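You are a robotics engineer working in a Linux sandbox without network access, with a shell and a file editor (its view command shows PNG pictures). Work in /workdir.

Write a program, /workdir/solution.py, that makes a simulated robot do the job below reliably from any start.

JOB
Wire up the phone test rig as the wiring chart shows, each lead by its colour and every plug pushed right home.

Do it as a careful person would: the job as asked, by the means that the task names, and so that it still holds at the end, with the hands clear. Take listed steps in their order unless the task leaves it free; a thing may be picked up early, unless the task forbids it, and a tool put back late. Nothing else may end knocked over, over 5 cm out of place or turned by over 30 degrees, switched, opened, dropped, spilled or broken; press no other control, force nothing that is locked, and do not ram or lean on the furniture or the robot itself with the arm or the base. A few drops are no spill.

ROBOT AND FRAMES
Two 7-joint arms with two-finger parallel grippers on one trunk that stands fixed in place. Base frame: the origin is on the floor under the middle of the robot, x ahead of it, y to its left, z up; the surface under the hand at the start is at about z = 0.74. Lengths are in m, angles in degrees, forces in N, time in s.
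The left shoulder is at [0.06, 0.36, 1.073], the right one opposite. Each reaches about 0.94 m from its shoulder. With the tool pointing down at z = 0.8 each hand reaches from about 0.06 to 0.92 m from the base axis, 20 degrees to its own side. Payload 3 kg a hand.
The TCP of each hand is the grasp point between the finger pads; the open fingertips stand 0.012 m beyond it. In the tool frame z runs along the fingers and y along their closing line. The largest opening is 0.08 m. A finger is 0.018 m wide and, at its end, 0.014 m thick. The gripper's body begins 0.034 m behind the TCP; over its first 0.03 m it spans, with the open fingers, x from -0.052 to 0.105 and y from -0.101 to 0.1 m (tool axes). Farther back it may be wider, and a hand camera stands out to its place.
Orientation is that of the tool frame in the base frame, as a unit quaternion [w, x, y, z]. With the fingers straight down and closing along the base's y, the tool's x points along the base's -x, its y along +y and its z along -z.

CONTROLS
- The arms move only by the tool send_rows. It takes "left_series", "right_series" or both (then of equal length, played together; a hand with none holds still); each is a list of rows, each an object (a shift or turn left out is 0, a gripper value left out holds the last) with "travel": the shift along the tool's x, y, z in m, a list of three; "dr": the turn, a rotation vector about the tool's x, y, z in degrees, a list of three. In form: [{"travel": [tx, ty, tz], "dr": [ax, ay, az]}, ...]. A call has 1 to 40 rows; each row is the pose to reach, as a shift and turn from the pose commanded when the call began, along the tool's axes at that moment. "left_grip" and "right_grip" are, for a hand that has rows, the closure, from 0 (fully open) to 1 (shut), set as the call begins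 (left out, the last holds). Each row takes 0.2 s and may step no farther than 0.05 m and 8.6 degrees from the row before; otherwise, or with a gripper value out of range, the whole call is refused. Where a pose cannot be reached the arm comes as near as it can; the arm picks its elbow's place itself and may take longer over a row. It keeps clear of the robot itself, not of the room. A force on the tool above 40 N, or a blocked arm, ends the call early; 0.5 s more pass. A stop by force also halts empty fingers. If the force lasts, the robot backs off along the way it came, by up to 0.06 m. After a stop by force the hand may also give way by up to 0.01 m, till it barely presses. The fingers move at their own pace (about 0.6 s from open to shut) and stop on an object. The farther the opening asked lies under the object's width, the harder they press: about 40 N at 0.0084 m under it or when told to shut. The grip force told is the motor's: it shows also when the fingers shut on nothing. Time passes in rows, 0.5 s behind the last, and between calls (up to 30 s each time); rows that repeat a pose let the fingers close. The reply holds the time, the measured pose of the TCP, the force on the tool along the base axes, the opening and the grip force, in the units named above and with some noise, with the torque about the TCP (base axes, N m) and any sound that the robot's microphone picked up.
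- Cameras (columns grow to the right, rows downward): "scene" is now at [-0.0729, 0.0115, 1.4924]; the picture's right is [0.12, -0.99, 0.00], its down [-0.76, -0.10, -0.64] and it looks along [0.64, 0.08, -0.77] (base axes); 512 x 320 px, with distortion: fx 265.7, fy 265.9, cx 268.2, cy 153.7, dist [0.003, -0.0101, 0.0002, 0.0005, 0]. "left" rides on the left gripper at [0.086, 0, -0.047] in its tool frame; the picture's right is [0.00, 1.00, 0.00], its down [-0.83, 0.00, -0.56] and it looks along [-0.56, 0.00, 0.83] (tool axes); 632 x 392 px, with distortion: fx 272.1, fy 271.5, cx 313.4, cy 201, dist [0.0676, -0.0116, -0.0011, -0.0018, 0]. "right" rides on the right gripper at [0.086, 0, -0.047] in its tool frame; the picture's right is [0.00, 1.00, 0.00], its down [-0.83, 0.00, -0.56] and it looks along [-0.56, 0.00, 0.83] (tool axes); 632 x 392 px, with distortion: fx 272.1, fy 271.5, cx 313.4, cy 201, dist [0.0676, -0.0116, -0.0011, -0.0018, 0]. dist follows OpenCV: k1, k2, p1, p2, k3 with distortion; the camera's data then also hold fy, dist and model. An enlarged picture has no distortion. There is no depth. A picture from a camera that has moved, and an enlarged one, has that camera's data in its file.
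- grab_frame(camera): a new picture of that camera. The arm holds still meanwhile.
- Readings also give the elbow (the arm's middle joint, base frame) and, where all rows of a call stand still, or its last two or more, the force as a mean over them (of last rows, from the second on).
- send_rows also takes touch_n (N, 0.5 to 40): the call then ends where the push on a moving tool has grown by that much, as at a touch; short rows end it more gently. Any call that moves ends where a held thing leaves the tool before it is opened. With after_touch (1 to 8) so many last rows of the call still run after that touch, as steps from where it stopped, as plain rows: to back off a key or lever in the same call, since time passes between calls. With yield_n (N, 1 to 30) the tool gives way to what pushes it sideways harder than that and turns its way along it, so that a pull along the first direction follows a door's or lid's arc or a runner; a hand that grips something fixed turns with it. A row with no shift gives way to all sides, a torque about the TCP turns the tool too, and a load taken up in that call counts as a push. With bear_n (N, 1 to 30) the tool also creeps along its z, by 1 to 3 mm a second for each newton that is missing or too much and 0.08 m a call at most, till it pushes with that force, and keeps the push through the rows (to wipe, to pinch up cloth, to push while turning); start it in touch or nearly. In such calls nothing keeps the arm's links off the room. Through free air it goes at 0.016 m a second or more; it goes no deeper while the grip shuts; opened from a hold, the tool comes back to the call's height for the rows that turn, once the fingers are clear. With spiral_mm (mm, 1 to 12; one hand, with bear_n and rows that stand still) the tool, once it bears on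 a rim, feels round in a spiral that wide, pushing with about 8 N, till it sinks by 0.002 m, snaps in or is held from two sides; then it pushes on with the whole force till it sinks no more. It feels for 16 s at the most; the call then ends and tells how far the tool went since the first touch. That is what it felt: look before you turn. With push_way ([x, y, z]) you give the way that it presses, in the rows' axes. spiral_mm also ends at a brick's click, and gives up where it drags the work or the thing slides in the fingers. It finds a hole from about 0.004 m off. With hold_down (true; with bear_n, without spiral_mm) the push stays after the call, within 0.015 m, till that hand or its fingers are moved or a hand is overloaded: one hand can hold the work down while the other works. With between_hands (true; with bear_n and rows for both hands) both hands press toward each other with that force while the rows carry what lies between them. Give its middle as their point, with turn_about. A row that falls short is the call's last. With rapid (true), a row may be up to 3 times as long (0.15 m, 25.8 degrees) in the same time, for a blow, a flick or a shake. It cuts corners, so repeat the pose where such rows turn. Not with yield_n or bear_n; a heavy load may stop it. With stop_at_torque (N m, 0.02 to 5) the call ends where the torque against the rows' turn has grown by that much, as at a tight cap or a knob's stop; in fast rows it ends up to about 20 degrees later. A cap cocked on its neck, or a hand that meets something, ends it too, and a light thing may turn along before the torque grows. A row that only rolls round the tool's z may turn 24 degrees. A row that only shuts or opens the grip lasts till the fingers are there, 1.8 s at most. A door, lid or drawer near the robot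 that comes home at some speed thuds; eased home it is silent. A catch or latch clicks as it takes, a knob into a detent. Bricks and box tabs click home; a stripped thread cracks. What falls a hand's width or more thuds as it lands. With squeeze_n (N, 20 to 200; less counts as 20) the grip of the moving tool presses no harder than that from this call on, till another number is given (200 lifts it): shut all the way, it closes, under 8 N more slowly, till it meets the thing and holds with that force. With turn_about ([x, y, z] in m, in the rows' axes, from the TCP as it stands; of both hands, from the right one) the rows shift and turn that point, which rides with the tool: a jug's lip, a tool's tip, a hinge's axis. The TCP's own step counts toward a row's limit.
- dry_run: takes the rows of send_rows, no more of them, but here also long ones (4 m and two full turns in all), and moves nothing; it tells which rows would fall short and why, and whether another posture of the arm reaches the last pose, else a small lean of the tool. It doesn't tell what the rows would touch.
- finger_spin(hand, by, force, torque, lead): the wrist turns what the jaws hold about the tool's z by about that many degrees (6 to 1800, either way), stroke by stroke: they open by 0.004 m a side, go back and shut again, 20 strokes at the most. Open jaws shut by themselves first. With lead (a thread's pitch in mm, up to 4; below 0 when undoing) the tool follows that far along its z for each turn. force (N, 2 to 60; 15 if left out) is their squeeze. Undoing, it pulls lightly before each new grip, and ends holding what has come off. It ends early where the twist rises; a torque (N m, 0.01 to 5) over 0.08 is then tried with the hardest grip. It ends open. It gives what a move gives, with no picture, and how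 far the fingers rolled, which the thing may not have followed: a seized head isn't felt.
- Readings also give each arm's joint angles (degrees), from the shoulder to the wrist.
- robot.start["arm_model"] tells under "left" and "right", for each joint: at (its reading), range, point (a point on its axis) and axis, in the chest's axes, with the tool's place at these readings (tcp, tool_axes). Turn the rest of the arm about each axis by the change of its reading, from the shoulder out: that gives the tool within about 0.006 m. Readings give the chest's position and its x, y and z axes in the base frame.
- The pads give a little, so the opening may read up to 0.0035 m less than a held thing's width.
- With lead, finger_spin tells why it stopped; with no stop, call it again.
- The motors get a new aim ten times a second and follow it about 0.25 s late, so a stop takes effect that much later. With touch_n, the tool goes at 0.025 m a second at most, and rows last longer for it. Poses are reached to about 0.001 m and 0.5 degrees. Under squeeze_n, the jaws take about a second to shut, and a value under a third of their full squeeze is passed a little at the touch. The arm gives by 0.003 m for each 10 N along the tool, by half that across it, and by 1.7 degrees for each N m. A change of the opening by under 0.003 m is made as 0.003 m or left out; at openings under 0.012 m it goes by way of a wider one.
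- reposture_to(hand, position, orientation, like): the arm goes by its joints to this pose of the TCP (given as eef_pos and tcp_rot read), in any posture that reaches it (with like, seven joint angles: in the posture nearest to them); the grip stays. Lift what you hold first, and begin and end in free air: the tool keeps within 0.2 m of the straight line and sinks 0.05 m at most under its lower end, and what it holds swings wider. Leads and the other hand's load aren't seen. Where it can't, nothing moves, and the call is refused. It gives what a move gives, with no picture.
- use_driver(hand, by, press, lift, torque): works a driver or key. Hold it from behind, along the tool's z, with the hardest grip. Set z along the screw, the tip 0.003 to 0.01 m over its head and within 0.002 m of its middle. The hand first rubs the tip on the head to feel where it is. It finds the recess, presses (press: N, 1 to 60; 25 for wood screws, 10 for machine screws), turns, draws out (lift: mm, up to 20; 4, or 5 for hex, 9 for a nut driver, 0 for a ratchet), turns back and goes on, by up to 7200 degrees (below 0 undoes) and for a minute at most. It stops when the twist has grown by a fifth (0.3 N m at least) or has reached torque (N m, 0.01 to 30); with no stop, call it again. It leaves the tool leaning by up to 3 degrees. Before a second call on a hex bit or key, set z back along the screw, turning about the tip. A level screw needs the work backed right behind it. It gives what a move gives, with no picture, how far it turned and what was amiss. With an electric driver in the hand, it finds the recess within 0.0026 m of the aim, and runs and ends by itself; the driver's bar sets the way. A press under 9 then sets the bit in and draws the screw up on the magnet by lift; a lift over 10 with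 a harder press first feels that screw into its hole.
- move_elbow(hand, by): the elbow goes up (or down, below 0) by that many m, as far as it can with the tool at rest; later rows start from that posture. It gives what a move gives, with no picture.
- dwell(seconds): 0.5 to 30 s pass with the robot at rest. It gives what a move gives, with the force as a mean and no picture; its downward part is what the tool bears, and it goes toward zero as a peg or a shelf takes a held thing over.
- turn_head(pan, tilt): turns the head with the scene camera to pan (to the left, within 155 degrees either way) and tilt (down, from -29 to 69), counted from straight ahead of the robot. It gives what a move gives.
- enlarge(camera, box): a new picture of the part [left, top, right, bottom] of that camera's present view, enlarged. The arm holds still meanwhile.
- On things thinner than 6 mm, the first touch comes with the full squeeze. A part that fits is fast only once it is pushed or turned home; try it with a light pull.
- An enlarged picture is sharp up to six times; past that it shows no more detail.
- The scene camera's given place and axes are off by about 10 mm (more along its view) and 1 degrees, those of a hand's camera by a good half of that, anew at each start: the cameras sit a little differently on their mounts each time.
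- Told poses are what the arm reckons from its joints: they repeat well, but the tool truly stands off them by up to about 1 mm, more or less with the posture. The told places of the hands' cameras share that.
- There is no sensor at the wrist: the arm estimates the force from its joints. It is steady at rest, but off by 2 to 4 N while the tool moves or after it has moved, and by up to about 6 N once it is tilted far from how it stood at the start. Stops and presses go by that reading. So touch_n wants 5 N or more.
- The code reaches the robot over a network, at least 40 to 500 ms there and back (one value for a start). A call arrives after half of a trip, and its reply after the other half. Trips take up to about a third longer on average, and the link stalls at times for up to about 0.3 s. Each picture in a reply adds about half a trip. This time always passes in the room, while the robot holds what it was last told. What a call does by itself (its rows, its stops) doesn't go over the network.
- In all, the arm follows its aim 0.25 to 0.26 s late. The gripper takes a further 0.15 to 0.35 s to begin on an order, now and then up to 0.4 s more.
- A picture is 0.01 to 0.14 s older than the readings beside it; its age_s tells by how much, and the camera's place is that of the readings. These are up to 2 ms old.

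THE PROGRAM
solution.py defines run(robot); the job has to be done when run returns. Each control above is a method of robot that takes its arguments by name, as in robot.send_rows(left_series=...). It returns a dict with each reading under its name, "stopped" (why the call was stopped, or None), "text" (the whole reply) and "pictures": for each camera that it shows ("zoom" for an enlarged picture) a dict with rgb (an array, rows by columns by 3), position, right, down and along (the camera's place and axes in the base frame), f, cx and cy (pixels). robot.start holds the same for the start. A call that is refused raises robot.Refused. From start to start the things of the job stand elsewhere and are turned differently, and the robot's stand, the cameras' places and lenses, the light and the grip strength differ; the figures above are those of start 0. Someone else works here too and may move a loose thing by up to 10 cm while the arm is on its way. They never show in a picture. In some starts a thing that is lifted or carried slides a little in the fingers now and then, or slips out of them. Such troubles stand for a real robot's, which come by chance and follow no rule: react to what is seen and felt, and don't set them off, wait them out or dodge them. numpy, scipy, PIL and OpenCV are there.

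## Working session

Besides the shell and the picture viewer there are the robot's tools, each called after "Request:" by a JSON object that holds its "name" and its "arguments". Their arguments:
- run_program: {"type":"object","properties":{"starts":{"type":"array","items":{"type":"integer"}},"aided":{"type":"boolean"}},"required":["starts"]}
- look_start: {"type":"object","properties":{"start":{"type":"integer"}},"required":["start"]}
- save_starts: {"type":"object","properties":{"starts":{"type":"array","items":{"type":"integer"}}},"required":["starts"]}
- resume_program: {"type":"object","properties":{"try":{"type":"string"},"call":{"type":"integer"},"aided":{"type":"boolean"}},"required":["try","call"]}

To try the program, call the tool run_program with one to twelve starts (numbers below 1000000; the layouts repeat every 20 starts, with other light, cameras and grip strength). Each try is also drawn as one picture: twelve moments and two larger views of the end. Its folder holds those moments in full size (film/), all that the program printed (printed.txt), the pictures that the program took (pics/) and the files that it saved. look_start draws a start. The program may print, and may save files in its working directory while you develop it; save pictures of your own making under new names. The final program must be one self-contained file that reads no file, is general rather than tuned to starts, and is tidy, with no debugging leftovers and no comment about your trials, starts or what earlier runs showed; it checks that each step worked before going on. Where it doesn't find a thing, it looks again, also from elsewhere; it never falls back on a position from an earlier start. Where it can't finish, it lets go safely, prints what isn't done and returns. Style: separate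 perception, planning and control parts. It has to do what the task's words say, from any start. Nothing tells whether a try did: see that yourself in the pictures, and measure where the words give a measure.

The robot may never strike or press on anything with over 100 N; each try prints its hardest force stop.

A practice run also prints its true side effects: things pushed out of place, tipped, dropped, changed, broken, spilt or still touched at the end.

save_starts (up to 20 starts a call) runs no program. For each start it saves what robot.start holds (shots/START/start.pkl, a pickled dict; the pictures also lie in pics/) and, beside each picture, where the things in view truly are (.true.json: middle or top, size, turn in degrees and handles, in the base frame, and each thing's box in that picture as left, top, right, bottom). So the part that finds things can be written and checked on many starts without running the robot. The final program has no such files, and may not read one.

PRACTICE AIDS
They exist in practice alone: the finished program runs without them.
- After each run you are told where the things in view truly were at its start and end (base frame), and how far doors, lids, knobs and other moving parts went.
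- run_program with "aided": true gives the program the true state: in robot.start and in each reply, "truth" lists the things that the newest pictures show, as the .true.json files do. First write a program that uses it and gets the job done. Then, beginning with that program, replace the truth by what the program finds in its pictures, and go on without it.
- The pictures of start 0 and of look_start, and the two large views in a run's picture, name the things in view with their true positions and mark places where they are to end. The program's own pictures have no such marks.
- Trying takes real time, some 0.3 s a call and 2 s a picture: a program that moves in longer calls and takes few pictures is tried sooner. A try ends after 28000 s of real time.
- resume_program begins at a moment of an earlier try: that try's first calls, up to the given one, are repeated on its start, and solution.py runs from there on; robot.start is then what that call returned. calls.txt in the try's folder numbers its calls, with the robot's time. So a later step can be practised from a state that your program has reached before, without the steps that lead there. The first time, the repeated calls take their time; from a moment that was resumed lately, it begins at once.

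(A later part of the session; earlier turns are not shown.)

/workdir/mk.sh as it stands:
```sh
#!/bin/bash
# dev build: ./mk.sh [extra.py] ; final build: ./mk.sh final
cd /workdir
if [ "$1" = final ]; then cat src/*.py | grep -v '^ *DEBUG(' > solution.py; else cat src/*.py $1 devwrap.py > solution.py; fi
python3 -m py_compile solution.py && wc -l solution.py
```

```bash
cd /workdir && cat src/40_plan.py
```

```text
# ======================================================================
# Planning: the order of the plugs
# ======================================================================

def curve(*handles):
    """Points of the Bézier curve with these handles, seen from above."""
    part, points = np.linspace(0, 1, 40)[:, None], [np.asarray(handle)[None, :2] for handle in handles]
    while len(points) > 1:
        points = [a + part * (b - a) for a, b in zip(points, points[1:])]
    return points[0]


def hindrance(cable, plug):
    """From 0 to 1, how much a cable along these points is in the way of taking the plug.

    Near the sockets, where it starts, it hangs high enough to be swept aside.
    """
    def distance(ahead):
        return np.linalg.norm(cable - (plug.front + ahead * heading(plug.yaw))[:2], axis=1).min()

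    nearness = max(0.0, 1 - distance(-0.017) / 0.032, 1 - distance(0.005) / 0.015)
    return nearness * np.interp(cable[0, 0] - plug.front[0], (0.04, 0.08), (0.5, 1.0))


def overhang(place, plug):
    """How much a plug in the socket at this place is in the way of taking one that lies close to the rig."""
    before, beside, _ = abs(middle_of(plug) - place)
    return 1.5 * max(1 - beside / 0.12, 0.0) * (before < 0.04)


def order_costs(sockets, mates, loose, plugged, hand, too_early):
    """For each socket, how much cables will hinder the rest of the job if its plug is the next one.

    `too_early` tells for each socket what it costs to serve it before each other one.
    """
    count = len(sockets)
    by_leg, by_arch = np.zeros((2, count, count))
    for k, mate in enumerate(mates):
        boot, mate_boot = sockets[[k, mate]] - 0.037 * EX
        bow = (0.235 - 0.4 * abs(boot[1] - mate_boot[1])) * EX
        arch = curve(boot, boot - bow, mate_boot - bow, mate_boot)
        for n, other in loose.items():
            by_arch[k, n] = hindrance(arch, other) / 2 + overhang(sockets[k], other)
        if k not in loose:
            continue
        leg = curve(boot, boot - 0.07 * EX, loose[k].front - 0.175 * heading(loose[k].yaw))
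        for n, other in loose.items():
            by_leg[k, n] = hindrance(leg, other) + overhang(sockets[k], other)
        if mate in loose:
            # One end must neither be carried across the other, which twists the lead, nor drag it far or to the rig.
            middle = middle_of(loose[mate])
            beside = np.sign(mate - k) * (leg[abs(leg[:, 0] - middle[0]).argmin(), 1] - middle[1])
            drag = np.linalg.norm((boot - loose[mate].front)[:2]) - 0.15
            shove = np.linalg.norm((sockets[k] - loose[k].front)[:2]) / 2 - (sockets[k, 0] - loose[mate].front[0])
            by_leg[k, mate] = max(by_leg[k, mate], np.clip(1 - beside / 0.03, 0, 2)) + 3 * max(drag, 0) + 15 * max(shove, 0)

    bits = 1 << np.arange(count)
    done = (np.arange(1 << count)[:, None] & bits) > 0
    costs = np.where(done, np.inf, (done & ~done[:, mates]) @ by_leg + (done & done[:, mates]) @ by_arch + ~done @ too_early.T)
    hands = np.array([socket.hand == hand for socket in SOCKETS], int)
    change = 0.12 * (hands != np.arange(2)[:, None])
    rest, now = np.zeros((1 << count, 2)), sum(1 << k for k in plugged)
    for state in range((1 << count) - 2, now, -1):
        rest[state] = (costs[state] + rest[state | bits, hands] + change).min(1)
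    return costs[now] + rest[now | bits, hands] + change[1]


# ======================================================================
# Planning: grasps and paths
# ======================================================================

CARRY_Z = TABLE_Z + 0.068
FREE_Z = TABLE_Z + 0.22
HOVER = 0.045
NEAREST_X = 0.42
CAMERA_PLACE = np.array([0.086, 0.0, -0.047])
CAMERA_AXES = np.array([[0, 1, 0], [-0.828, 0, -0.5607], [-0.5607, 0, 0.828]]).T

# The gripper without its fingers: its body, the block on its front, and the camera.
HAND_POINTS = np.vstack([
    box_points((-0.018, -0.102, -0.034), (0.018, 0.102, -0.045), 0.009),
    box_points((-0.022, -0.102, -0.045), (0.022, 0.102, -0.105), 0.015),
    box_points((-0.052, -0.020, -0.043), (-0.027, 0.020, -0.081), 0.01),
    [(x, y, -0.043) for x in np.arange(-0.052, -0.027, 0.002) for y in (-0.02, 0.0, 0.02)],
    [(x, y, z) for x, z in ((0.096, -0.049), (0.108, -0.069), (0.075, -0.060)) for y in (-0.013, 0.0, 0.013)],
])

# Ways to hold a plug: the tool's lean, and how far behind the plug's front it is.
HOLDS = ((16, 0.018), (20, 0.020), (24, 0.021), (28, 0.024))
SECOND_HOLDS = ((18, 0.018), (28, 0.021), (35, 0.0225))

# Ways to hold a cable: the tool's lean, and its turn against the cable. Close to the rig the tool has to lean far.
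CABLE_HOLDS = ((0, 0), (12, 0), (12, 20), (12, -20), (12, 35), (12, -35), (0, 55), (0, -55), (0, 180))
STEEP_CABLE_HOLDS = tuple((30, twist) for twist in range(-60, 61, 15))

# A plug meets its socket's catch about this far from home.
CATCH = 0.0047

# Cables above this height can be swept aside by fingers that pass over the plugs on the table.
SWEPT_Z = TABLE_Z + 0.016

# What counts against a grasp: each mm² of other leads under the fingers, that the plug is only moved aside,
# that the like has been tried, and that a hanging cable can't be swept out of the way.
CLUTTER_COST, SHIFT_COST, RETRY_COST, SNAG_COST = 2, 50, 45, 200

# `reach` is how far the plug's front lies from the tool; `width` is that of what is grasped.
# Where cables hang in the way, the shut fingers come down aside by `entry` and sweep in from there.
# The lead is lifted off along `draw`; `blockers` are the colours of the leads that lie under the fingers.
Grasp = namedtuple("Grasp", "pose yaw lean reach width opening entry draw blockers cost")

# A grasp, the posture to set out from, and the way along which the lead is moved aside unless it is plugged in.
# A plug that doesn't get into its socket is laid down at `spot`.
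Step = namedtuple("Step", "grasp posture way spot")


def camera_pose(place, rotation):
    """The tool's pose that puts its camera at `place`."""
    return Pose(place - rotation @ CAMERA_PLACE, rotation)


def looking_at(point, rotation, distance):
    return camera_pose(point - distance * rotation @ CAMERA_AXES[:, 2], rotation)


def at_height(pose, height):
    return pose.shifted((height - pose.position[2]) * EZ)


def lowest_height(lean):
    """The tool's height at which its fingertips touch the table."""
    return TABLE_Z + 0.0112 * heading(lean)[0] + 0.009 * abs(heading(lean)[1])


def hold_for(kind, lean, reach, height):
    return Hold(attitude(0, lean).T @ [reach, 0, TABLE_Z + SHAPES[kind].height / 2 - height], lean)


def seated_pose(place, hold):
    """The tool's pose with the held plug right home."""
    rotation = attitude(0, hold.lean)
    return Pose(place - rotation @ hold.front, rotation)


class Obstacles:
    """Upright boxes that the gripper has to keep off, each as its lowest and its highest corner."""

    def __init__(self, boxes):
        self.boxes = list(boxes)
        self.low, self.high = np.array(self.boxes).transpose(1, 0, 2)

    def clearance(self, pose, opening):
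        fingers = [box_points(*box, 0.009) for box in finger_boxes(opening)]
        points = pose.place(np.vstack([HAND_POINTS, *fingers]))[:, None]
        outside = np.maximum(self.low - points, points - self.high)
        return (np.linalg.norm(np.maximum(outside, 0), axis=-1) + np.minimum(outside.max(-1), 0)).min()

    def route(self, start, goal, opening, lowest=0.0):
        """Poses that lead to the goal, no lower than `lowest` in between, and over what is in the way."""
        least = min(0.012, self.clearance(start, opening), self.clearance(goal, opening)) - 0.001
        for rise in np.arange(0, 0.16, 0.02):
            height = max(lowest, min(start.position[2], goal.position[2])) + rise
            ends = [at_height(pose, max(height, pose.position[2])) for pose in (start, goal)]
            if all(self.clearance(pose, opening) > least for pose in ends[0].path_to(ends[1:], 0.01, 4.0)):
                break
        return [*(end for end, pose in zip(ends, (start, goal)) if end.position[2] > pose.position[2] + 0.001), goal]

    def lets_push(self, place, hold, kind, short=0.0):
        """Whether the hand stays clear of the rig with the held plug home, or that much short of it."""
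        place = np.array([self.low[0, 0] - short, place[1], TABLE_Z + SOCKET_HEIGHT])
        return self.clearance(seated_pose(place, hold), SHAPES[kind].width) > 0.0024

    def second_hold(self, place, kind):
        """How to grip a plug that already sticks in its socket."""
        holds = [Hold(attitude(0, lean).T @ [reach, 0, -0.0085], lean) for lean, reach in SECOND_HOLDS]
        return next((hold for hold in holds if self.lets_push(place, hold, kind)), holds[-1])


def device_boxes(sockets):
    face, middle = sockets[:, 0].mean(), sockets[:, 1].mean() - np.mean([socket.offset for socket in SOCKETS])
    return [((face, middle + right, 0), (face + 0.25, middle + left, TABLE_Z + height)) for right, left, height in DEVICES]


def plugged_box(place, kind, margin=0.0):
    shape = SHAPES[kind]
    half = np.array([0, shape.width / 2 + margin, shape.height / 2 + margin])
    return place - half - (shape.length + BOOT_LENGTH + margin) * EX, place + half


def standing_box(low, high, top):
    return (low[0], low[1], 0), (high[0], high[1], top)


def printer_boxes(low, high):
    """Round a label printer whose dark side shows between these corners, and round the label that overhangs its front."""
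    inner, outer = low[1] - 0.003, max(high[1], low[1] + 0.13)
    return [standing_box((low[0] - 0.003, inner), (low[0] + 0.12, outer), TABLE_Z + 0.085),
            standing_box((low[0] - 0.042, inner + 0.018), (low[0], outer), TABLE_Z + 0.085)]


def lifting(grasp):
    """The poses by which a lead is lifted off the table, and drawn out from under other cables."""
    return [grasp.pose.shifted(0.006 * EZ), grasp.pose.shifted(0.014 * EZ + grasp.draw)]


class Planner:
    """Plans what one hand does next, from its map of the table. A second map, if there is one, shows heights."""

    # Where the fingers may come down beside a grasp, the nearest first.
    ENTRIES = np.vstack([np.zeros(3), *(far * heading(np.arange(0, 360, 15.0)) for far in np.arange(0.004, 0.05, 0.004))])

    def __init__(self, table, devices, obstacles, posture_for, plugged, tried, second=None):
        self.table, self.second, self.devices, self.obstacles = table, second, devices, obstacles
        self.posture_for, self.tried, self.anchored = posture_for, tried, {plug.colour for plug in plugged}
        self.hanging, self.lying = np.zeros((0, 3)), dict(table.shares)
        # Where the cables of plugged leads run, and where those that are plugged in at both ends.
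        self.cables, self.loops = np.zeros((2, *table.seen.shape), np.float32)
        for plug in plugged:
            cable = table.hanging_cable(plug)
            self.hanging = np.vstack([self.hanging, cable[cable[:, 2] > SWEPT_Z]])
            self.lying[plug.colour] = self.lying[plug.colour] * ~table.behind(cable[cable[:, 2] > SWEPT_Z], 0.009)
            band = table.behind(table.trace_cable(plug, 0.6 * CABLE_LENGTH), 0.007)
            self.cables[band] = 1
            if sum(other.colour == plug.colour for other in plugged) == 2:
                self.loops[band] = 1

    def _patch(self, layer, middle, yaw, half_length, half_width):
        """Which square millimetres of an oblong on the table show a colour."""
        rows, columns = round(half_length * 1000), round(half_width * 1000)
        points = grid(middle, 0.001 * heading(yaw), 0.001 * heading(yaw + 90), rows, columns)
        return self.table.read(layer, points) > 0.6

    def _clutter(self, middle, yaw, opening, own):
        """For each colour, how much of cables and other plugs, in mm², lies where the fingers come down and close.

        Close to what is grasped, black is taken for its shadow unless a plugged lead's cable runs there.
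        """
        oblong, areas = (middle, yaw, 0.009, opening / 2 + 0.013), {}
        cables = self._patch(self.cables, *oblong)
        aside = abs(np.arange(cables.shape[1]) - cables.shape[1] // 2) * 0.001 - (opening - 0.009) / 2
        for colour, layer in self.lying.items():
            counts = aside > 0.004 if colour == own else (aside > 0.007) | cables | (colour != "black")
            areas[colour] = (self._patch(layer, *oblong) & counts).sum()
        return areas

    def _snags(self, middles, yaw, lean, opening):
        """Whether fingers that come down at these places meet a hanging cable, or get it between them."""
        offsets = (self.hanging - np.asarray(middles)[..., None, :] * [1, 1, 0] - TABLE_Z * EZ) @ turn(np.radians(yaw) * EZ)
        ahead, aside, height = np.moveaxis(offsets, -1, 0)
        rearmost = -0.014 - height * np.tan(np.radians(lean))
        return ((abs(aside) < opening / 2 + 0.0185) & (ahead < 0.014) & (ahead > rearmost)).any(-1)

    def _entry(self, point, pose, yaw, lean):
        """The nearest place beside a grasp where the shut fingers can come down between the hanging cables, or None."""
        for entry in self.ENTRIES[~self._snags(point + self.ENTRIES, yaw, lean, 0.0)][:30]:
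            if all(self.obstacles.clearance(pose.shifted(part * entry + 0.011 * EZ), 0.0) > 0.005 for part in (1.0, 0.5)):
                return entry
        return None

    def _is_pinned(self, plug):
        """Whether the cable of a plugged lead crosses the plug's front or tip."""
        shape = SHAPES[plug.kind]
        middle = plug.front + (shape.tip / 2 - 0.003) * heading(plug.yaw)
        aside = (shape.width / 2 + 0.005) * heading(plug.yaw + 90)
        strips = [(middle + way * aside, plug.yaw, shape.tip / 2 + 0.008, 0.002) for way in (1, -1)]
        return any(all(self._patch(self.table.shares[colour], *strip).sum() > 5 for strip in strips)
                   for colour in self.anchored)

    def _grasp(self, plug, point, along, twist, lean, reach, width, height, cost):
        """The grasp with the fingertips at a point of the lead that runs `along` there, or None where it isn't free.

        The hand may come turned against the lead, which then turns along as the fingers close.
        """
        yaw, skew = wrap(along + twist), wrap(2 * twist) / 2
        opening = (width + 0.016 * abs(heading(skew)[1])) / heading(skew)[0] + 0.009
        ahead = 0.01 * heading(lean)[1]
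        pose = Pose(np.r_[(point - ahead * heading(yaw))[:2], height], attitude(yaw, lean))
        if self.obstacles.clearance(pose, opening) < 0.005:
            return None
        entry, snags = None, self._snags(point, yaw, lean, opening)
        if snags:
            entry = self._entry(point, pose, yaw, lean)
            cost += SNAG_COST if entry is None else 5 + 400 * np.linalg.norm(entry)
        draw = -(0.026 if snags or not plug.score or self._is_pinned(plug) else 0.008) * heading(along + skew)
        clutter = self._clutter(point, yaw, opening, plug.colour)
        blockers = {colour for colour, area in clutter.items() if area > 20}
        cost += CLUTTER_COST * max(clutter.values()) + 0.8 * abs(skew) + 0.15 * max(abs(yaw) - 45, 0)
        cost += 500 * max(NEAREST_X - pose.position[0], 0)
        return Grasp(pose, yaw, lean, reach + ahead * np.sign(heading(twist)[0]), width, opening, entry, draw, blockers, cost)

    def _body_grasps(self, plug, holds, twists):
        grasps = []
        for lean, reach in holds:
            back = reach - 0.01 * heading(lean)[1]
            cost = 0.3 * abs(lean) + 4000 * max(0.01 - back, 0)
            grasps += [self._grasp(plug, plug.front - back * heading(plug.yaw), plug.yaw, twist, lean, back,
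                                   SHAPES[plug.kind].width, lowest_height(lean) + 0.0012, cost) for twist in twists]
        return [grasp for grasp in grasps if grasp and plug.score]

    def _cable_grasps(self, plug, cable, holds):
        grasps = []
        for n in range(2, len(cable) - 2, 2):
            along, reach = yaw_of(cable[n - 2] - cable[n + 2]), SHAPES[plug.kind].length + BOOT_LENGTH + TRACE_STEP * n
            raised = max(cable[n, 2] - TABLE_Z - 0.008, 0.0005)
            grasps += [self._grasp(plug, cable[n], along, twist, lean, reach, CABLE_WIDTH,
                                   lowest_height(lean) + raised, 22 + 4 * n + 0.3 * lean) for lean, twist in holds]
        return [grasp for grasp in grasps if grasp]

    def _direct_grasps(self, plug, place):
        """Grasps with which the plug can be pushed home at `place`."""
        holds = [(lean, reach) for lean, reach in HOLDS
                 if self.devices.lets_push(place, hold_for(plug.kind, lean, reach, lowest_height(lean) + 0.0012), plug.kind)]
        return self._body_grasps(plug, holds or HOLDS[-1:], (0, 10, -10, 20, -20))

    def blockers(self, plug, place):
        """The colours of the leads that are in the way of the best grasp for plugging the plug in."""
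        grasps = self._direct_grasps(plug, place)
        return min(grasps, key=lambda grasp: grasp.cost).blockers if grasps else set()

    def _step(self, grasp, goals, way, spot):
        posture = self.posture_for([grasp.pose.shifted(2 * HOVER * EZ), grasp.pose, *lifting(grasp), *goals])
        return None if posture is None else Step(grasp, posture, way, spot)

    def _plug_step(self, grasp, plug, place, way_aside):
        height = grasp.pose.position[2]
        seat = seated_pose(place, hold_for(plug.kind, grasp.lean, grasp.reach, height))
        goals = [at_height(grasp.pose, CARRY_Z), seat.shifted(-0.03 * EX), seat, seat.shifted(0.07 * EZ)]
        return self._step(grasp, goals, None, at_height(way_aside[-1], height) if way_aside else grasp.pose)

    def _free_room(self, plug):
        """For each cell of the map, how far the nearest thing is, but for this end of a lead."""
        body = plug.front - np.arange(-0.012, 0.04, 0.004)[:, None] * heading(plug.yaw)
        busy = self.table.busy & ~self.table.behind(np.vstack([body, self.table.trace_cable(plug)]), 0.02)
        return ndimage.distance_transform_edt(~busy & self.table.seen) * self.table.STEP

    def _crosses_loop(self, start, ends):
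        """Whether the straight ways to these ends cross a lead that is plugged in at both ends, and so can't give way."""
        return self.table.read(self.loops, start + np.linspace(0, 1, 41)[:, None, None] * (ends - start)).max(0) > 0.5

    def _way_aside(self, grasp, plug, place, free, mate, mate_side):
        """The poses by which this grasp lays the plug down in a free spot near its socket, or None.

        Held far down its cable, the plug can only be pulled, and then points to where it came from.
        A hand that holds it from the front and leans far can't turn it round, and only moves it.
        """
        facing = 0 if grasp.draw @ heading(grasp.yaw) < 0 else 180
        by_cable, trails = grasp.width == CABLE_WIDTH, grasp.reach > 0.065
        spots = grid(np.r_[place[0] - 0.125, plug.front[1:]], 0.01 * EX, 0.01 * EY, 8, 18).reshape(-1, 3)
        moves, yaws = np.linalg.norm(spots - plug.front, axis=1), trails * yaw_of((plug.front - spots).T)
        if facing and grasp.lean > 20:
            yaws = np.full(len(spots), wrap(grasp.yaw + facing))
        ends = spots - grasp.reach * heading(yaws)
        room = np.min([self.table.read(free, spots - 0.018 * heading(yaws)), self.table.read(free, ends) + 0.005,
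                       2 * self.table.read(free, spots + 0.005 * heading(yaws))], 0)
        cost = 0.5 * (moves + np.linalg.norm(spots - place, axis=1)) - 10 * np.minimum(room, 0.03)
        cost += 0.2 * self._snags(ends, 0, grasp.lean, grasp.width) + 10 * np.maximum(NEAREST_X - ends[:, 0], 0)
        cost += 0.01 * np.maximum(abs(yaws) - 40, 0) + trails * (moves < 0.04)
        cost += 0.35 * self._crosses_loop(grasp.pose.position, ends)
        if mate is not None:
            cost += 0.1 * (mate_side * (mate.front[1] - spots[:, 1]) < 0.02)
            anchored = plug.colour in self.anchored
            cost += 10 * np.maximum(np.linalg.norm(spots - mate.front, axis=1) - (0.25 if anchored else 0.2), 0)
            if anchored:
                cost += 100 * np.maximum(np.linalg.norm(ends - mate.front, axis=1) + grasp.reach - CABLE_LENGTH - 0.04, 0)
        height = grasp.pose.position[2] + 0.028 if by_cable else CARRY_Z - 0.012
        for n in np.argsort(cost)[:300]:
            end = Pose(np.r_[ends[n, :2], lowest_height(grasp.lean) + 0.003], attitude(yaws[n] + facing, grasp.lean))
            turning = at_height(end, height).shifted(0.02 * by_cable * heading(yaws[n]))
            again = Pose(np.r_[(spots[n] - 0.02 * heading(yaws[n]))[:2], TABLE_Z + 0.015], attitude(yaws[n], 20))
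            if all(self.obstacles.clearance(pose, 0.03) > 0.01 for pose in (again, end, turning)):
                return [*self.obstacles.route(lifting(grasp)[-1], turning, grasp.width, height), end]
        return None

    def next_step(self, plug, place, mate, mate_side):
        """The cheapest way to plug the plug in at `place`, or to move it to where it lies handier, or None.

        `mate` is the lead's other plug, if it is known; its socket lies to the left for a `mate_side` of 1.
        A plug that hangs on other cables is taken by its own cable.
        """
        cable = self.table.loose_cable(plug, self.second)
        DEBUG("heights", z=self.second and np.rint(1000 * (cable[::3, 2] - TABLE_Z)).astype(int).tolist())
        if len(cable) > 6 and cable[:4, 2].min() > SWEPT_Z:
            plug = plug._replace(score=0.0)
        shifts = self._cable_grasps(plug, cable, CABLE_HOLDS)
        shifts += self._body_grasps(plug, ((0, 0.017), (12, 0.021)), (0, 15, -15, 30, -30))
        shifts += self._body_grasps(plug, ((0, 0.015),), (45, -45, 60, -60, 180))
        if abs(plug.yaw) > 90:
            shifts += self._body_grasps(plug, ((0, 0.014), (12, 0.014), (24, 0.016)), (180, 165, -165, 150, -150, 135, -135))
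        if middle_of(plug)[0] > place[0] - 0.04:
            twists = [way + twist for way in (0, 180) for twist in range(-60, 61, 15)]
            shifts += self._body_grasps(plug, ((28, 0.026), (28, 0.012), (28, 0.004)), twists)
            shifts += self._cable_grasps(plug, cable[:13], STEEP_CABLE_HOLDS)
        options = [(grasp, False) for grasp in self._direct_grasps(plug, place)] + [(grasp, True) for grasp in shifts]

        def cost(option):
            grasp, shifted = option
            alike = sum(np.linalg.norm(step.grasp.pose.position - grasp.pose.position) < 0.011
                        for step in self.tried if (step.way is not None) == shifted)
            return grasp.cost + SHIFT_COST * shifted + RETRY_COST * alike

        free = self._free_room(plug)
        for grasp, shifted in sorted(options, key=cost)[:60]:
            way = self._way_aside(grasp, plug, place, free, mate, mate_side)
            step = way and self._step(grasp, way, way, None) if shifted else self._plug_step(grasp, plug, place, way)
            if step:
                return step
        return None
```

```bash
cd /workdir && sed -n 1,330p src/50_control.py
```

```text
# ======================================================================
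# Control: one arm
# ======================================================================

class Mishap(Exception):
    """A step didn't work; the job goes on from a new look."""


class Arm:
    """Moves one hand to poses in the room, and takes its camera's pictures."""

    def __init__(self, robot, side):
        self.robot, self.side, self.reading = robot, side, robot.start
        self.kinematics = Kinematics(robot.start, side)
        self.aim = self.pose
        self.mount = self.sockets = None
        self.sounds = []

    @property
    def pose(self):
        w, x, y, z = self.reading[self.side + "_tcp_rot"]
        return Pose(np.array(self.reading[self.side + "_eef_pos"]), Rotation.from_quat([x, y, z, w]).as_matrix())

    @property
    def joints(self):
        return np.array(self.reading[self.side + "_joint angles"])

    @property
    def force(self):
        return np.array(self.reading[self.side + "_contact_force"])

    @property
    def opening(self):
        return self.reading[self.side + "_finger_gap"]

    def play(self, poses, opening=None, **options):
        """Sends the poses as rows; returns why the arm was stopped, if it was."""
        for first in range(0, len(poses), 40):
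            part = poses[first:first + 40]
            call = {self.side + "_series": [{"travel": self.aim.local(pose.position).tolist(),
                                             "dr": self.aim.turn_to(pose).tolist()} for pose in part]}
            if opening is not None:
                call[self.side + "_grip"] = float(np.clip(1 - opening / 0.08, 0, 1))
            try:
                self.reading = self.robot.send_rows(**call, **options)
            except self.robot.Refused as refusal:
                return str(refusal)
            self.aim = part[-1]
            self.sounds += [sound for sound in ("pop", "snap") if sound in str(self.reading.get("heard"))]
            if self.reading["stopped"]:
                self.aim = self.pose
                return self.reading["stopped"]
        return None

    def follow(self, path, opening=None, near=0.0, **options):
        """Goes along the path, and checks that the hand got to its end, or that `near` to it where it was stopped."""
        stopped = self.play(path, opening, **options)
        off = np.linalg.norm(self.pose.position - path[-1].position)
        if off > (near if stopped else 0.012) or np.linalg.norm(self.pose.turn_to(path[-1])) > 4:
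            DEBUG("short", at=self.pose.position, goal=path[-1].position, turn=self.pose.turn_to(path[-1]), joints=self.joints, f=self.force)
            raise Mishap(f"the {self.side} hand {'was stopped' if stopped else 'fell short'}")

    def move(self, *goals, opening=None, step=0.045, rest=1):
        self.follow(self.aim.path_to(goals, step) + rest * [goals[-1]], opening)

    def carry(self, *goals, near=0.0):
        """Moves slowly, and stops where a cable holds the hand back."""
        self.follow(self.aim.path_to(goals, 0.02, 6.0) + [goals[-1]], near=near, touch_n=12)

    def lower(self, goal, opening=None):
        """Comes down on the goal, the last of the way slowly. A cable under the fingers may hold them up a little."""
        high, low = (at_height(goal, min(goal.position[2] + above, self.aim.position[2])) for above in (0.016, 0.002))
        path = self.aim.path_to([high], 0.02) + high.path_to([low], 0.004) + low.path_to([goal], 0.0008)
        self.follow(path + [goal], opening, 0.008, touch_n=12)
        if self.pose.position[2] > goal.position[2] + 0.0015:
            self.move(self.pose)

    def climb(self):
        """Rises out of the cables' reach. Where one has caught on a finger, goes its way till it slips off."""
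        for _ in range(8):
            if self.aim.position[2] > FREE_Z - 0.02:
                return
            idle, low = self.force, at_height(self.aim, max(self.aim.position[2], TABLE_Z + 0.13))
            if not self.play(self.aim.path_to([low, at_height(Pose(low.position, attitude()), FREE_Z)], 0.02, 6.0), touch_n=12):
                return
            pull = unit((self.force - idle) * [1, 1, 0])
            DEBUG("hooked", at=self.pose.position, f=self.force - idle)
            slack = at_height(self.aim, max(self.aim.position[2] - 0.05, TABLE_Z + 0.125))
            self.play(self.aim.path_to([slack, slack.shifted(0.05 * pull)], 0.02), 0.05, touch_n=12)
        raise Mishap(f"a cable holds the {self.side} hand")

    def settle(self):
        """With nothing pressing on the hand, takes its measured pose for the commanded one where the two have parted."""
        if np.linalg.norm(self.pose.position - self.aim.position) > 0.001 or np.linalg.norm(self.pose.turn_to(self.aim)) > 0.5:
            self.aim = self.pose

    def set_fingers(self, opening):
        self.play(3 * [self.aim], opening)

    def take_posture(self, joints):
        """High above the table, swings the arm to these joint angles."""
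        if abs(joints - self.joints).max() < 3:
            return
        goal = self.kinematics.forward(joints)[0]
        x, y, z, w = Rotation.from_matrix(goal.rotation).as_quat()
        try:
            self.reading = self.robot.reposture_to(hand=self.side, position=goal.position.tolist(),
                                                   orientation=[w, x, y, z], like=joints.tolist())
        except self.robot.Refused as refusal:
            print(f"The {self.side} arm keeps its posture: {refusal}")
        self.aim = self.pose

    def posture_for(self, goals):
        return self.kinematics.best_posture(self.joints, goals)

    def reaches(self, goal):
        joints, _ = self.kinematics.follow(self.joints, self.pose.path_to([goal]))
        return self.kinematics.follow(joints, [goal])[1] > 10

    def look(self, point=None, zoom=1.0):
        """A view from the hand's camera, enlarged round the point if there is one."""
        if point is None:
            return View(self.robot.grab_frame(camera=self.side)["pictures"][self.side], self.mount)
        right, down, along = (self.pose.rotation @ CAMERA_AXES).T
        told = {**self.robot.start["pictures"][self.side],
                "position": self.pose.place(CAMERA_PLACE), "right": right, "down": down, "along": along}
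        box = View(told, self.mount).box_round(point, zoom)
        return View(self.robot.enlarge(camera=self.side, box=box)["pictures"]["zoom"], self.mount)

    def fingers(self, margin):
        return [self.pose.place(box_points(*box)) for box in finger_boxes(self.opening, margin)]


# ======================================================================
# Control: one plug
# ======================================================================

# Where to feel for the socket's mouth, to the left of and above the aim.
PROBES = 0.001 * np.array([[0, 0, 0], [0, 0, 1.4], [0, 0, -1.4], [0, 1.2, 0], [0, -1.2, 0], [0, 0, 2.8]])


class Handling:
    """Takes one end of a lead with one hand, and plugs it in or moves it aside."""

    def __init__(self, arm, k, colour, devices, obstacles, neighbours):
        self.arm, self.socket, self.place, self.colour = arm, SOCKETS[k], arm.sockets[k], colour
        self.kind, self.shape = self.socket.kind, SHAPES[self.socket.kind]
        self.devices, self.obstacles = devices, obstacles
        self.room = min([abs(other.offset - self.socket.offset) - SHAPES[other.kind].width / 2 for other in neighbours] + [1.0])
        self.idle_force, self.earlier_sounds = arm.force, len(arm.sounds)
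        # Only a long tip holds its plug in the socket before it has passed the catch.
        self.sticks = self.shape.tip > CATCH + 0.003

    def loose_fit(self, play):
        """The opening that leaves the plug in its socket this much play, as far as its neighbours allow."""
        return float(np.clip(2 * (self.room - 0.015), self.shape.width + 0.0025, self.shape.width + play))

    def route(self, goal, lowest=0.0, opening=0.0):
        return self.obstacles.route(self.arm.aim, goal, max(self.arm.opening, opening), lowest)

    def hover_over(self, pose, opening):
        self.arm.move(*self.route(pose.shifted(HOVER * EZ), pose.position[2] + 2 * HOVER, opening), opening=opening)
        self.arm.settle()

    def aim_anew(self, plug, grasp):
        """The plug as the hand's camera shows it now, and the grasp moved along where it shows clearly."""
        seen = refit_plug(self.arm.look(middle_of(plug), 3), plug)
        shift, ahead = middle_of(seen) - middle_of(plug), heading(plug.yaw)
        DEBUG("hover", d=shift * 1000, yaw=seen.yaw - plug.yaw, q=seen.score)
        if seen.score < 0.5:
            return plug._replace(score=seen.score), grasp
        shift -= 0.7 * (shift @ ahead) * ahead
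        return plug._replace(front=plug.front + shift, score=seen.score), grasp._replace(pose=grasp.pose.shifted(shift))

    def sweep_in(self, grasp):
        """Slides the shut fingers in just above the plug and opens them there, which pushes hanging cables aside."""
        above = grasp.pose.shifted((self.shape.height + 0.0025) * EZ)
        self.arm.move(at_height(above, self.arm.aim.position[2]).shifted(grasp.entry), rest=0)
        self.arm.lower(above.shifted(grasp.entry))
        self.arm.carry(at_height(above, self.arm.aim.position[2]))
        self.arm.set_fingers(grasp.opening)

    def take(self, plug, grasp):
        """Grasps the lead, if it still lies there. Returns the grasp as it was made."""
        arm, by_body, sweeps = self.arm, grasp.width > CABLE_WIDTH, grasp.entry is not None
        self.hover_over(grasp.pose, 0.0 if sweeps else grasp.opening)
        if by_body:
            plug, grasp = self.aim_anew(plug, grasp)
            if plug.score < 0.35:
                raise Mishap(f"the {self.colour} plug is no longer where it was")
        if sweeps:
            self.sweep_in(grasp)
            if by_body:
                plug, grasp = self.aim_anew(plug, grasp)
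        arm.lower(grasp.pose, grasp.opening)
        arm.set_fingers(0.0)
        miss = arm.pose.position - grasp.pose.position
        DEBUG("gripped", gap=arm.opening, force=arm.force, err=miss * 1000)
        least, most = (grasp.width - 0.0028, grasp.width + 0.0005) if by_body else (0.0005, 0.012)
        if not least < arm.opening < most:
            arm.set_fingers(grasp.opening)
            raise Mishap(f"the fingers didn't close on the {self.colour} lead alone")
        return grasp._replace(pose=grasp.pose.shifted(miss), reach=grasp.reach - miss @ heading(grasp.yaw))

    def holds_plug(self):
        return self.arm.opening > self.shape.width - 0.0035

    def check_held(self):
        if not self.holds_plug():
            raise Mishap(f"the {self.colour} plug slipped out of the fingers")

    def lay_down(self, spot, opening):
        """Puts the lead down there, but not close to the rig."""
        spot = spot.shifted(min(self.place[0] - 0.06 - spot.position[0], 0) * EX)
        way = self.route(spot.shifted(0.025 * EZ), self.arm.aim.position[2])
        self.arm.carry(*way, spot.shifted(0.003 * EZ), near=0.012)
        self.arm.set_fingers(opening)

    def shift(self, plug, step):
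        """Moves the lead aside along the step's way."""
        grasp = self.take(plug, step.grasp)
        try:
            self.arm.carry(*lifting(grasp), *step.way, near=0.012)
        except Mishap:
            self.lay_down(grasp.pose, grasp.opening)
            raise
        self.arm.set_fingers(grasp.opening)

    def sight(self, hold, lowest):
        """Holds the plug a little under the socket's line, where one picture shows both. Returns both as seen."""
        arm, below = self.arm, 0.008 if hold.lean > 22 else 0.005
        arm.carry(*self.route(seated_pose(self.place, hold).shifted([-self.shape.tip - 0.018, 0, -below]), lowest))
        arm.settle()
        self.check_held()
        view = arm.look(held_frame(arm.pose, hold).place([-0.012, 0, 0.001]), 3.5)
        hold = measure_hold(view, arm.pose, self.colour, self.kind, hold)
        if hold is None or not self.devices.lets_push(self.place, hold, self.kind, CATCH + 0.004):
            raise Mishap(f"the {self.colour} plug sits badly in the fingers")
        view.hide(*arm.fingers(0.0008), held_frame(arm.pose, hold).place(body_points(self.shape) * [1, 1.1, 1.1]))
        place = find_socket(view, self.place, self.kind, 0.003, whole=False)
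        return self.place if place is None else place, hold

    def snapped(self):
        return self.arm.sounds[self.earlier_sounds:][-1:] == ["snap"]

    def probe(self, seat):
        """Feeds the tip forward till it is held up. Returns how far from home that was."""
        arm, tip = self.arm, self.shape.tip
        arm.move(seat.shifted(-(tip + 0.003) * EX), step=0.005)
        self.check_held()
        arm.aim, self.idle_force = arm.pose, arm.force
        for short in np.r_[np.arange(tip - 0.004, 0.003, -0.003), 0.0015]:
            stopped = arm.play(arm.aim.path_to([seat.shifted(-short * EX)], 0.0015))
            out, push = seat.position[0] - arm.pose.position[0], self.idle_force[0] - arm.force[0]
            DEBUG("probe", at=(arm.pose.position - seat.position) * 1000, push=push, heard=arm.reading.get("heard"))
            if self.snapped() or stopped or (push > 7 and out > (tip + CATCH) / 2):
                break
        return 0.0 if self.snapped() else out

    def mouths(self, seat, probes):
        """Feels for the socket's mouth round the aim. Yields the seated pose whenever the tip may be in it."""
        arm, tip, outs = self.arm, self.shape.tip, []
        arm.move(seat.shifted(-(tip + 0.008) * EX), step=0.006, rest=0)
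        for offset in probes:
            outs.append(self.probe(seat.shifted(offset)))
            if outs[-1] < (tip + CATCH) / 2 or not self.sticks:
                yield seat.shifted(offset)
            arm.move(seat.shifted(offset - (tip + 0.003) * EX), step=0.004, rest=0)
        if self.sticks and min(outs) < np.median(outs) - 0.0012:
            seat = seat.shifted(probes[np.argmin(outs)])
            self.probe(seat)
            yield seat

    def press(self, seat, most, enough=lambda: False):
        """Pushes ever harder, up to that force or a little past the seat, and keeps the hand on the socket's line."""
        arm = self.arm
        for _ in range(10):
            miss, force = arm.pose.position - seat.position, arm.force - self.idle_force
            if enough() or -force[0] > most or miss[0] > 0.0025:
                return
            ahead = np.clip((most + 3 + force[0]) / 3000, 0.001, 0.0027)
            aside = np.clip(0.00015 * force[1:] - 0.6 * miss[1:] + [0, 0.1 * ahead], -0.0012, 0.0012)
            if arm.play(arm.aim.path_to([arm.aim.shifted([ahead, *aside])], 0.0015)):
                return
            DEBUG("push", at=(arm.pose.position - seat.position) * 1000, push=self.idle_force[0] - arm.force[0], f=arm.force - self.idle_force, heard=arm.reading.get("heard"))

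    def push(self, seat, most):
        """Pushes till the plug snaps in, which it does just before its stop, and then the rest of the way."""
        self.press(seat, most, self.snapped)
        if self.snapped():
            past, friction = self.arm.pose.position[0] - seat.position[0], self.idle_force[0] - self.arm.force[0]
            self.press(seat.shifted(past * EX), np.clip(friction + 6, 18, 27))

    def insert(self, hold):
        """Gets the held plug into its socket, home or at least to the catch. Returns the socket's place as seen."""
        for lowest, probes in ((CARRY_Z, PROBES[:1]), (0.0, PROBES)):
            place, hold = self.sight(hold, lowest)
            for seat in self.mouths(seated_pose(place, hold), probes):
                if self.devices.lets_push(place, hold, self.kind) or not self.sticks:
                    self.push(seat, 23 if self.sticks else 26)
                if self.snapped() or self.sticks:
                    return place
        raise Mishap(f"the {self.colour} plug didn't find the {self.socket.name} socket")

    def loosen(self):
        """Stops pushing and opens the fingers a little."""
        self.arm.play([self.arm.pose.shifted(0.001 * EX)])
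        self.arm.set_fingers(self.loose_fit(0.007))

    def press_home(self, place, out):
        """With a new grip, which lets the plug right itself in its socket, pushes it home."""
        arm, seat = self.arm, seated_pose(place, self.devices.second_hold(place, self.kind))
        arm.move(seat.shifted(-out * EX), step=0.006, rest=2)
        self.idle_force = arm.force
        arm.set_fingers(0.0)
        DEBUG("regrip", gap=arm.opening)
        self.check_held()
        self.push(seat, 30)
        self.loosen()
        return self.snapped()

    def plug_in(self, plug, step):
        """Takes the plug and pushes it into its socket. Returns whether it snapped in; the fingers are open then."""
        grasp = self.take(plug, step.grasp)
        hold = hold_for(self.kind, grasp.lean, grasp.reach, grasp.pose.position[2])
        try:
            self.arm.carry(*lifting(grasp))
            place = self.insert(hold)
```

```bash
cd /workdir && sed -n 331,661p src/50_control.py
```

```text
        except Mishap:
            if self.holds_plug():
                arrived = np.linalg.norm(self.arm.pose.position - self.place) < 0.07
                self.lay_down(step.spot if arrived else grasp.pose, grasp.opening)
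            raise
        self.loosen()
        return self.snapped() or self.press_home(place, CATCH) or self.press_home(place, CATCH / 2)

    def press_again(self, out):
        """Pushes home a plug that stands out of its socket by that much."""
        pose = seated_pose(self.place - out * EX, self.devices.second_hold(self.place, self.kind))
        self.hover_over(pose, self.loose_fit(0.012))
        self.arm.carry(pose, near=0.002)
        return self.press_home(self.place, out)

    def rise(self):
        self.arm.move(self.arm.aim.shifted([-0.002, 0, 0.012]), self.arm.aim.shifted([-0.004, 0, 0.03]), step=0.012, rest=0)


# ======================================================================
# Control: the job
# ======================================================================

# Where to look down on the table from, one after the other while a plug isn't found: to the left, and back.
VIEWPOINTS = ((0.0, 0.0), (0.11, 0.05), (-0.11, 0.05), (0.0, 0.09))
MOST_STEPS = 48


class Wiring:
    """Knows the rig and what is plugged in, and leads the hands through the job."""

    def __init__(self, robot):
        self.robot = robot
        self.arms = {side: Arm(robot, side) for side in ("left", "right")}
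        self.meter = self.colours = self.mates = None
        self.plugged, self.doubtful, self.tried = set(), set(), []
        self.too_early = np.zeros((len(SOCKETS), len(SOCKETS)))
        self.loose, self.protruding, self.bulky = {}, {}, {side: [] for side in self.arms}
        self.tries, self.pushes = np.zeros((2, len(SOCKETS)), int)
        self.misses = dict.fromkeys(self.arms, 0)

    # ---- moving about

    def devices(self, arm):
        return Obstacles(device_boxes(arm.sockets))

    def obstacles(self, arm, but=None):
        plugs = [plugged_box(arm.sockets[k], SOCKETS[k].kind) for k in self.in_sockets() - {but}]
        return Obstacles(device_boxes(arm.sockets) + self.bulky["left"] + self.bulky["right"]
                         + [standing_box(low, high, high[2]) for low, high in plugs])

    def in_sockets(self):
        return self.plugged | set(self.protruding)

    def fly(self, arm, goal, rest=1):
        """Goes to a pose high above the table, in another posture where the arm has wound itself up."""
        arm.climb()
        try:
            arm.move(goal, rest=rest)
        except Mishap:
            if arm.pose.position[2] < FREE_Z - 0.05:
                raise
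            arm.take_posture(arm.kinematics.plain_posture(goal))
            arm.move(goal, rest=rest)
        arm.settle()

    def park(self, arm):
        self.fly(arm, Pose(np.array([0.40, 0.5 if arm.side == "left" else -0.5, 1.05]), attitude()), rest=0)

    def look_down(self, arm, point=None):
        """Puts the hand's camera above the point, or above its half of the table."""
        if point is None:
            aside, back = VIEWPOINTS[self.misses[arm.side] % len(VIEWPOINTS)]
            point = self.meter + [-0.13 - back, (0.196 if arm.side == "left" else -0.149) + aside, 0]
        place = np.array([min(point[0], self.meter[0] - 0.08), point[1], TABLE_Z + 0.33])
        poses = [camera_pose(place, attitude(0, lean)) for lean in (-25, -15, -5)]
        self.fly(arm, next(filter(arm.reaches, poses), poses[-1]), rest=2)

    # ---- getting to know the rig

    def study_scene(self):
        """Finds the rig and reads the chart, with the head turned anew where that fails."""
        for look in ((), (0, 42), (15, 35), (-15, 35), (0, 30)):
            if look:
                self.robot.turn_head(pan=look[0], tilt=look[1])
            view = View(self.robot.grab_frame(camera="scene")["pictures"]["scene"])
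            self.meter = find_meter(view)
            if self.meter is not None:
                box = view.box_round(chart_place(self.meter), 2.8)
                self.colours = read_chart(View(self.robot.enlarge(camera="scene", box=box)["pictures"]["zoom"]), self.meter)
                if self.colours:
                    self.mates = [next(n for n, other in enumerate(self.colours) if other == colour and n != k)
                                  for k, colour in enumerate(self.colours)]
                    return
        raise Mishap("the rig or its chart wasn't found")

    def calibrate(self, arm):
        """Looks at the sockets from five sides, which tells where they are and how the hand's camera sits."""
        pictures = []
        for offset in (0.155, 0.10, 0.2):
            middle = self.meter + (offset if arm.side == "left" else -offset) * EY
            poses = [looking_at(middle + above * EZ, attitude(yaw, lean), distance) for yaw, lean, distance, above in
                     ((0, 0, 0.2, 0.01), (30, 15, 0.2, 0.01), (0, 32, 0.2, 0.03), (-30, 15, 0.2, 0.01), (0, 15, 0.25, 0.01))]
            self.look_down(arm)
            posture = arm.posture_for(poses)
            if posture is not None:
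                arm.take_posture(posture)
            for pose in poses:
                if not arm.play(arm.aim.path_to([pose]) + 3 * [pose], opening=0.08):
                    pictures.append(arm.look(middle, 1.5).picture)
                arm.settle()
            found = calibrate(pictures, self.meter)
            if found:
                arm.mount, arm.sockets = found
                self.meter = arm.sockets.mean(0) - np.mean([socket.offset for socket in SOCKETS]) * EY
                return
        raise Mishap(f"the {arm.side} hand didn't find the sockets")

    # ---- looking at the leads

    def sockets_of(self, arm):
        return [k for k, socket in enumerate(SOCKETS) if socket.hand == arm.side]

    def plug_of(self, arm, k):
        """The plug for this socket, in it or loose, or None where it isn't known."""
        if k in self.in_sockets():
            return Plug(self.colours[k], SOCKETS[k].kind, arm.sockets[k], 0.0, 1.0)
        return self.loose.get(k)

    def traced(self, arm, table, k):
        """The plug for this socket as found by following the cable from the lead's other plug, or None."""
        mate = self.plug_of(arm, self.mates[k])
        return mate and table.far_end(mate, SOCKETS[k].kind)

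    def table_view(self, arm):
        plugs = [box_points(*plugged_box(arm.sockets[k], SOCKETS[k].kind, 0.002)) for k in self.in_sockets()]
        return arm.look().hide(*arm.fingers(0.002), *plugs)

    def planner(self, arm, table, second=None):
        plugged = [self.plug_of(arm, k) for k in self.in_sockets()]
        return Planner(table, self.devices(arm), self.obstacles(arm), arm.posture_for, plugged, self.tried, second)

    def check_seats(self, arm, sockets):
        """Looks which of these sockets have their plugs home, and which need another push. A fine gap gets two at most."""
        outs = {k: measure_seat(arm.look(arm.sockets[k] - 0.015 * EX, 5), self.colours[k], SOCKETS[k].kind, arm.sockets[k])
                for k in sockets}
        proud = {k for k in out_of_line(outs) if self.pushes[k] < 2}
        for k, out in outs.items():
            self.plugged.discard(k)
            self.protruding.pop(k, None)
            if out is not None and out < 0.0015 and k not in proud:
                self.plugged.add(k)
                self.doubtful.discard(k)
            elif out is not None:
                self.protruding[k] = out

    def find_ends(self, arm, table, sockets, closeups):
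        """The loose plugs for these sockets of one lead, each made sure of in an enlarged picture."""
        colour, kinds, finds = self.colours[sockets[0]], [SOCKETS[k].kind for k in sockets], []
        guesses = distinct([plug for kind in dict.fromkeys(kinds) for plug in table.find_plugs(colour, kind)])
        for guess in guesses[:len(sockets) + 2]:
            closeups.append(arm.look(middle_of(guess), 4))
            fits = {kind: fit_as(closeups[-1], guess, kind) for kind in set(kinds)}
            best = max(fits.values(), key=lambda plug: plug.score)
            DEBUG("plug", colour=colour, q={kind: round(fit.score, 2) for kind, fit in fits.items()}, at=best.front[:2], yaw=best.yaw, coarse=guess.score)
            if best.score > 0.55 and not any(overlaps(best, find[0]) for find in finds):
                finds.append([fits[kind] for kind in kinds])
            if len(finds) == len(sockets):
                break
        return {sockets[n]: plug for n, plug in match_ends(finds, arm.sockets[sockets])}

    def note_order(self, arm, table):
        """Notes which plugs had better be taken before each of this hand's.

        These are the plugs in its lead's loop, those of a lead in the way, those of a lead that its cable would sweep
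        along, and those for the sockets across which it would sweep that lead.
        """
        planner, ends = self.planner(arm, table), [self.plug_of(arm, n) for n in self.in_sockets() | set(self.loose)]
        self.too_early[self.sockets_of(arm)] = 0
        for k in set(self.sockets_of(arm)) & set(self.loose):
            plug, mate, place = self.loose[k], self.loose.get(self.mates[k]), arm.sockets[k]
            right, left = sorted((plug.front[1], place[1]))
            passed = {end.colour for end in ends if right < end.front[1] < left} - {plug.colour}
            swept, blockers = {colour for colour in passed if table.runs_under(plug, colour)}, planner.blockers(plug, place)
            for n, other in self.loose.items():
                self.too_early[k, n] = max(
                    1.0 * (other.colour != plug.colour and mate is not None and table.encloses([plug, mate], other)),
                    0.25 * (n != k and other.colour in blockers),
                    4 * abs(place[1] - other.front[1]) * (other.colour in swept and right < other.front[1] < left),
                    4 * abs(place[1] - arm.sockets[n, 1]) * bool(swept and right < arm.sockets[n, 1] < left))

    def survey(self, arm):
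        """Looks for the plugs of this hand's open sockets, and how they lie to each other."""
        self.look_down(arm)
        if any("pop" in other.sounds for other in self.arms.values()):
            self.doubtful |= self.plugged
        for other in self.arms.values():
            other.sounds.clear()
        self.check_seats(arm, [k for k in self.sockets_of(arm) if k in self.doubtful])
        view, closeups = self.table_view(arm), []
        table = TableMap(view, self.meter)
        if self.misses[arm.side] % len(VIEWPOINTS) == 0:
            self.bulky[arm.side] = [box for corners in table.bulky for box in printer_boxes(*corners)]
        wanted = [k for k in self.sockets_of(arm) if k not in self.in_sockets()]
        self.loose = {k: plug for k, plug in self.loose.items() if k not in self.sockets_of(arm)}
        for colour in dict.fromkeys(self.colours[k] for k in wanted):
            self.loose.update(self.find_ends(arm, table, [k for k in wanted if self.colours[k] == colour], closeups))
        for k in wanted:
            plug = self.loose.get(k) or self.traced(arm, table, k)
            if plug:
                self.loose[k] = plug
        self.note_order(arm, TableMap(view, self.meter, closeups))
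        DEBUG("survey", side=arm.side, loose=sorted(self.loose), early=[(int(a), int(b), float(self.too_early[a, b])) for a, b in np.argwhere(self.too_early)], bulky=[np.round([low[0] - self.meter[0], low[1], high[1]], 3) for low, high in self.bulky[arm.side]])

    def map_round(self, arm, plug, aside=0.0):
        """A map of the table from above the plug, or from that far beside it, and the enlarged picture in it."""
        across = heading(plug.yaw + (90 if plug.yaw > 0 else -90))
        self.look_down(arm, middle_of(plug) + aside * across)
        closeup = arm.look(middle_of(plug) - 0.025 * heading(plug.yaw), 2.6)
        return TableMap(self.table_view(arm), self.meter, [closeup]), closeup

    def look_closely(self, arm, k):
        """The socket's plug, with a score of 0 where only its cable shows clearly, and a planner.

        A lead that has been handled before may not lie flat, so it is also looked at from aside.
        """
        plug = self.loose.pop(k)
        second = self.map_round(arm, plug, 0.09)[0] if self.tries[k] > 1 else None
        table, closeup = self.map_round(arm, plug)
        seen = refit_plug(closeup, plug)
        DEBUG("close", d=(seen.front - plug.front) * 1000, yaw=seen.yaw - plug.yaw, q=seen.score, was=plug.score)
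        if seen.score < (0.5 if plug.score else 0.65):
            seen = self.traced(arm, table, k) or plug._replace(score=0.0)
            if np.linalg.norm(seen.front - plug.front) > 0.04 or len(table.trace_cable(seen)) < 10:
                raise Mishap(f"the {plug.colour} plug is no longer where it was")
        return seen, self.planner(arm, table, second)

    # ---- the whole job

    def ranking(self, arm):
        """The open sockets, the one that is best served next first."""
        costs = order_costs(arm.sockets, self.mates, self.loose, self.plugged, arm.side, self.too_early)
        costs += 0.3 * np.maximum(self.tries - 2, 0)
        costs += [-1.0 if k in self.protruding else 2.0 * (k not in self.loose) for k in range(len(SOCKETS))]
        DEBUG("costs", c=costs)
        return [int(k) for k in np.argsort(costs) if k not in self.plugged]

    def serve(self, arm, k):
        """One step towards getting this socket its plug."""
        self.tries[k] += 1
        neighbours = [SOCKETS[n] for n in self.in_sockets() - {k}]
        handling = Handling(arm, k, self.colours[k], self.devices(arm), self.obstacles(arm, k), neighbours)
        if k in self.protruding:
            DEBUG("STEP", k=k, shift=None, again=1)
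            self.pushes[k] += 1
            self.doubtful.add(k)
            home = handling.press_again(self.protruding.pop(k))
        elif k in self.loose:
            plug, planner = self.look_closely(arm, k)
            mate = self.mates[k]
            step = planner.next_step(plug, arm.sockets[k], self.plug_of(arm, mate), np.sign(k - mate))
            DEBUG("STEP", k=k, shift=step and step.way and step.way[-1].position, grasp=step and tuple(np.round([*step.grasp[1:6], step.grasp.cost], 3)), entry=step and step.grasp.entry, draw=step and np.linalg.norm(step.grasp.draw), bl=step and step.grasp.blockers, at=plug.front)
            if step is None:
                raise Mishap(f"the {self.colours[k]} lead can't be reached")
            arm.take_posture(step.posture)
            self.tried.append(step)
            if step.way:
                handling.shift(plug, step)
                return
            self.doubtful.add(k)
            home = handling.plug_in(plug, step)
        else:
            self.misses[arm.side] += 1
            raise Mishap(f"the plug for the {SOCKETS[k].name} socket wasn't found")
        if home:
            self.plugged.add(k)
            self.doubtful.discard(k)
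            self.misses[arm.side] = 0
        handling.rise()

    def let_go(self, arm):
        """After a mishap, stops pressing and lets go of what the fingers may hold."""
        arm.aim = arm.pose
        arm.set_fingers(max(arm.opening + 0.004, 0.016))

    def change_to(self, arm, side):
        if side != arm.side:
            self.park(arm)
        return self.arms[side]

    def run(self):
        for arm in self.arms.values():
            self.park(arm)
        self.study_scene()
        for side in ("right", "left"):
            arm = self.change_to(arm, side)
            self.calibrate(arm)
            self.survey(arm)
        for count in range(MOST_STEPS):
            try:
                if len(self.plugged) == len(SOCKETS):
                    for side in sorted(self.arms, key=lambda side: side != arm.side):
                        arm = self.change_to(arm, side)
                        self.look_down(arm)
                        self.check_seats(arm, self.sockets_of(arm))
                    if len(self.plugged) == len(SOCKETS):
                        break
                if count:
                    self.survey(arm)
                wanted = self.ranking(arm)
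                if wanted and SOCKETS[wanted[0]].hand != arm.side:
                    arm = self.change_to(arm, SOCKETS[wanted[0]].hand)
                    self.survey(arm)
                    wanted = [k for k in self.ranking(arm) if k in self.sockets_of(arm)]
                if wanted:
                    self.serve(arm, wanted[0])
            except Mishap as mishap:
                print(f"Going on from a new look: {mishap}.")
                DEBUG("MISHAP", what=str(mishap))
                self.let_go(arm)
        self.park(arm)


def run(robot):
    wiring = Wiring(robot)
    try:
        wiring.run()
    except Mishap as mishap:
        print(f"Stopped: {mishap}.")
    missing = [socket.name for k, socket in enumerate(SOCKETS) if k not in wiring.plugged]
    print(f"Not plugged in: {', '.join(missing)}." if missing else "All twelve plugs are home.")
```

```bash
cd /workdir && ./mk.sh && cp -r src tmp/src_v13
```

```text
1964 solution.py
```

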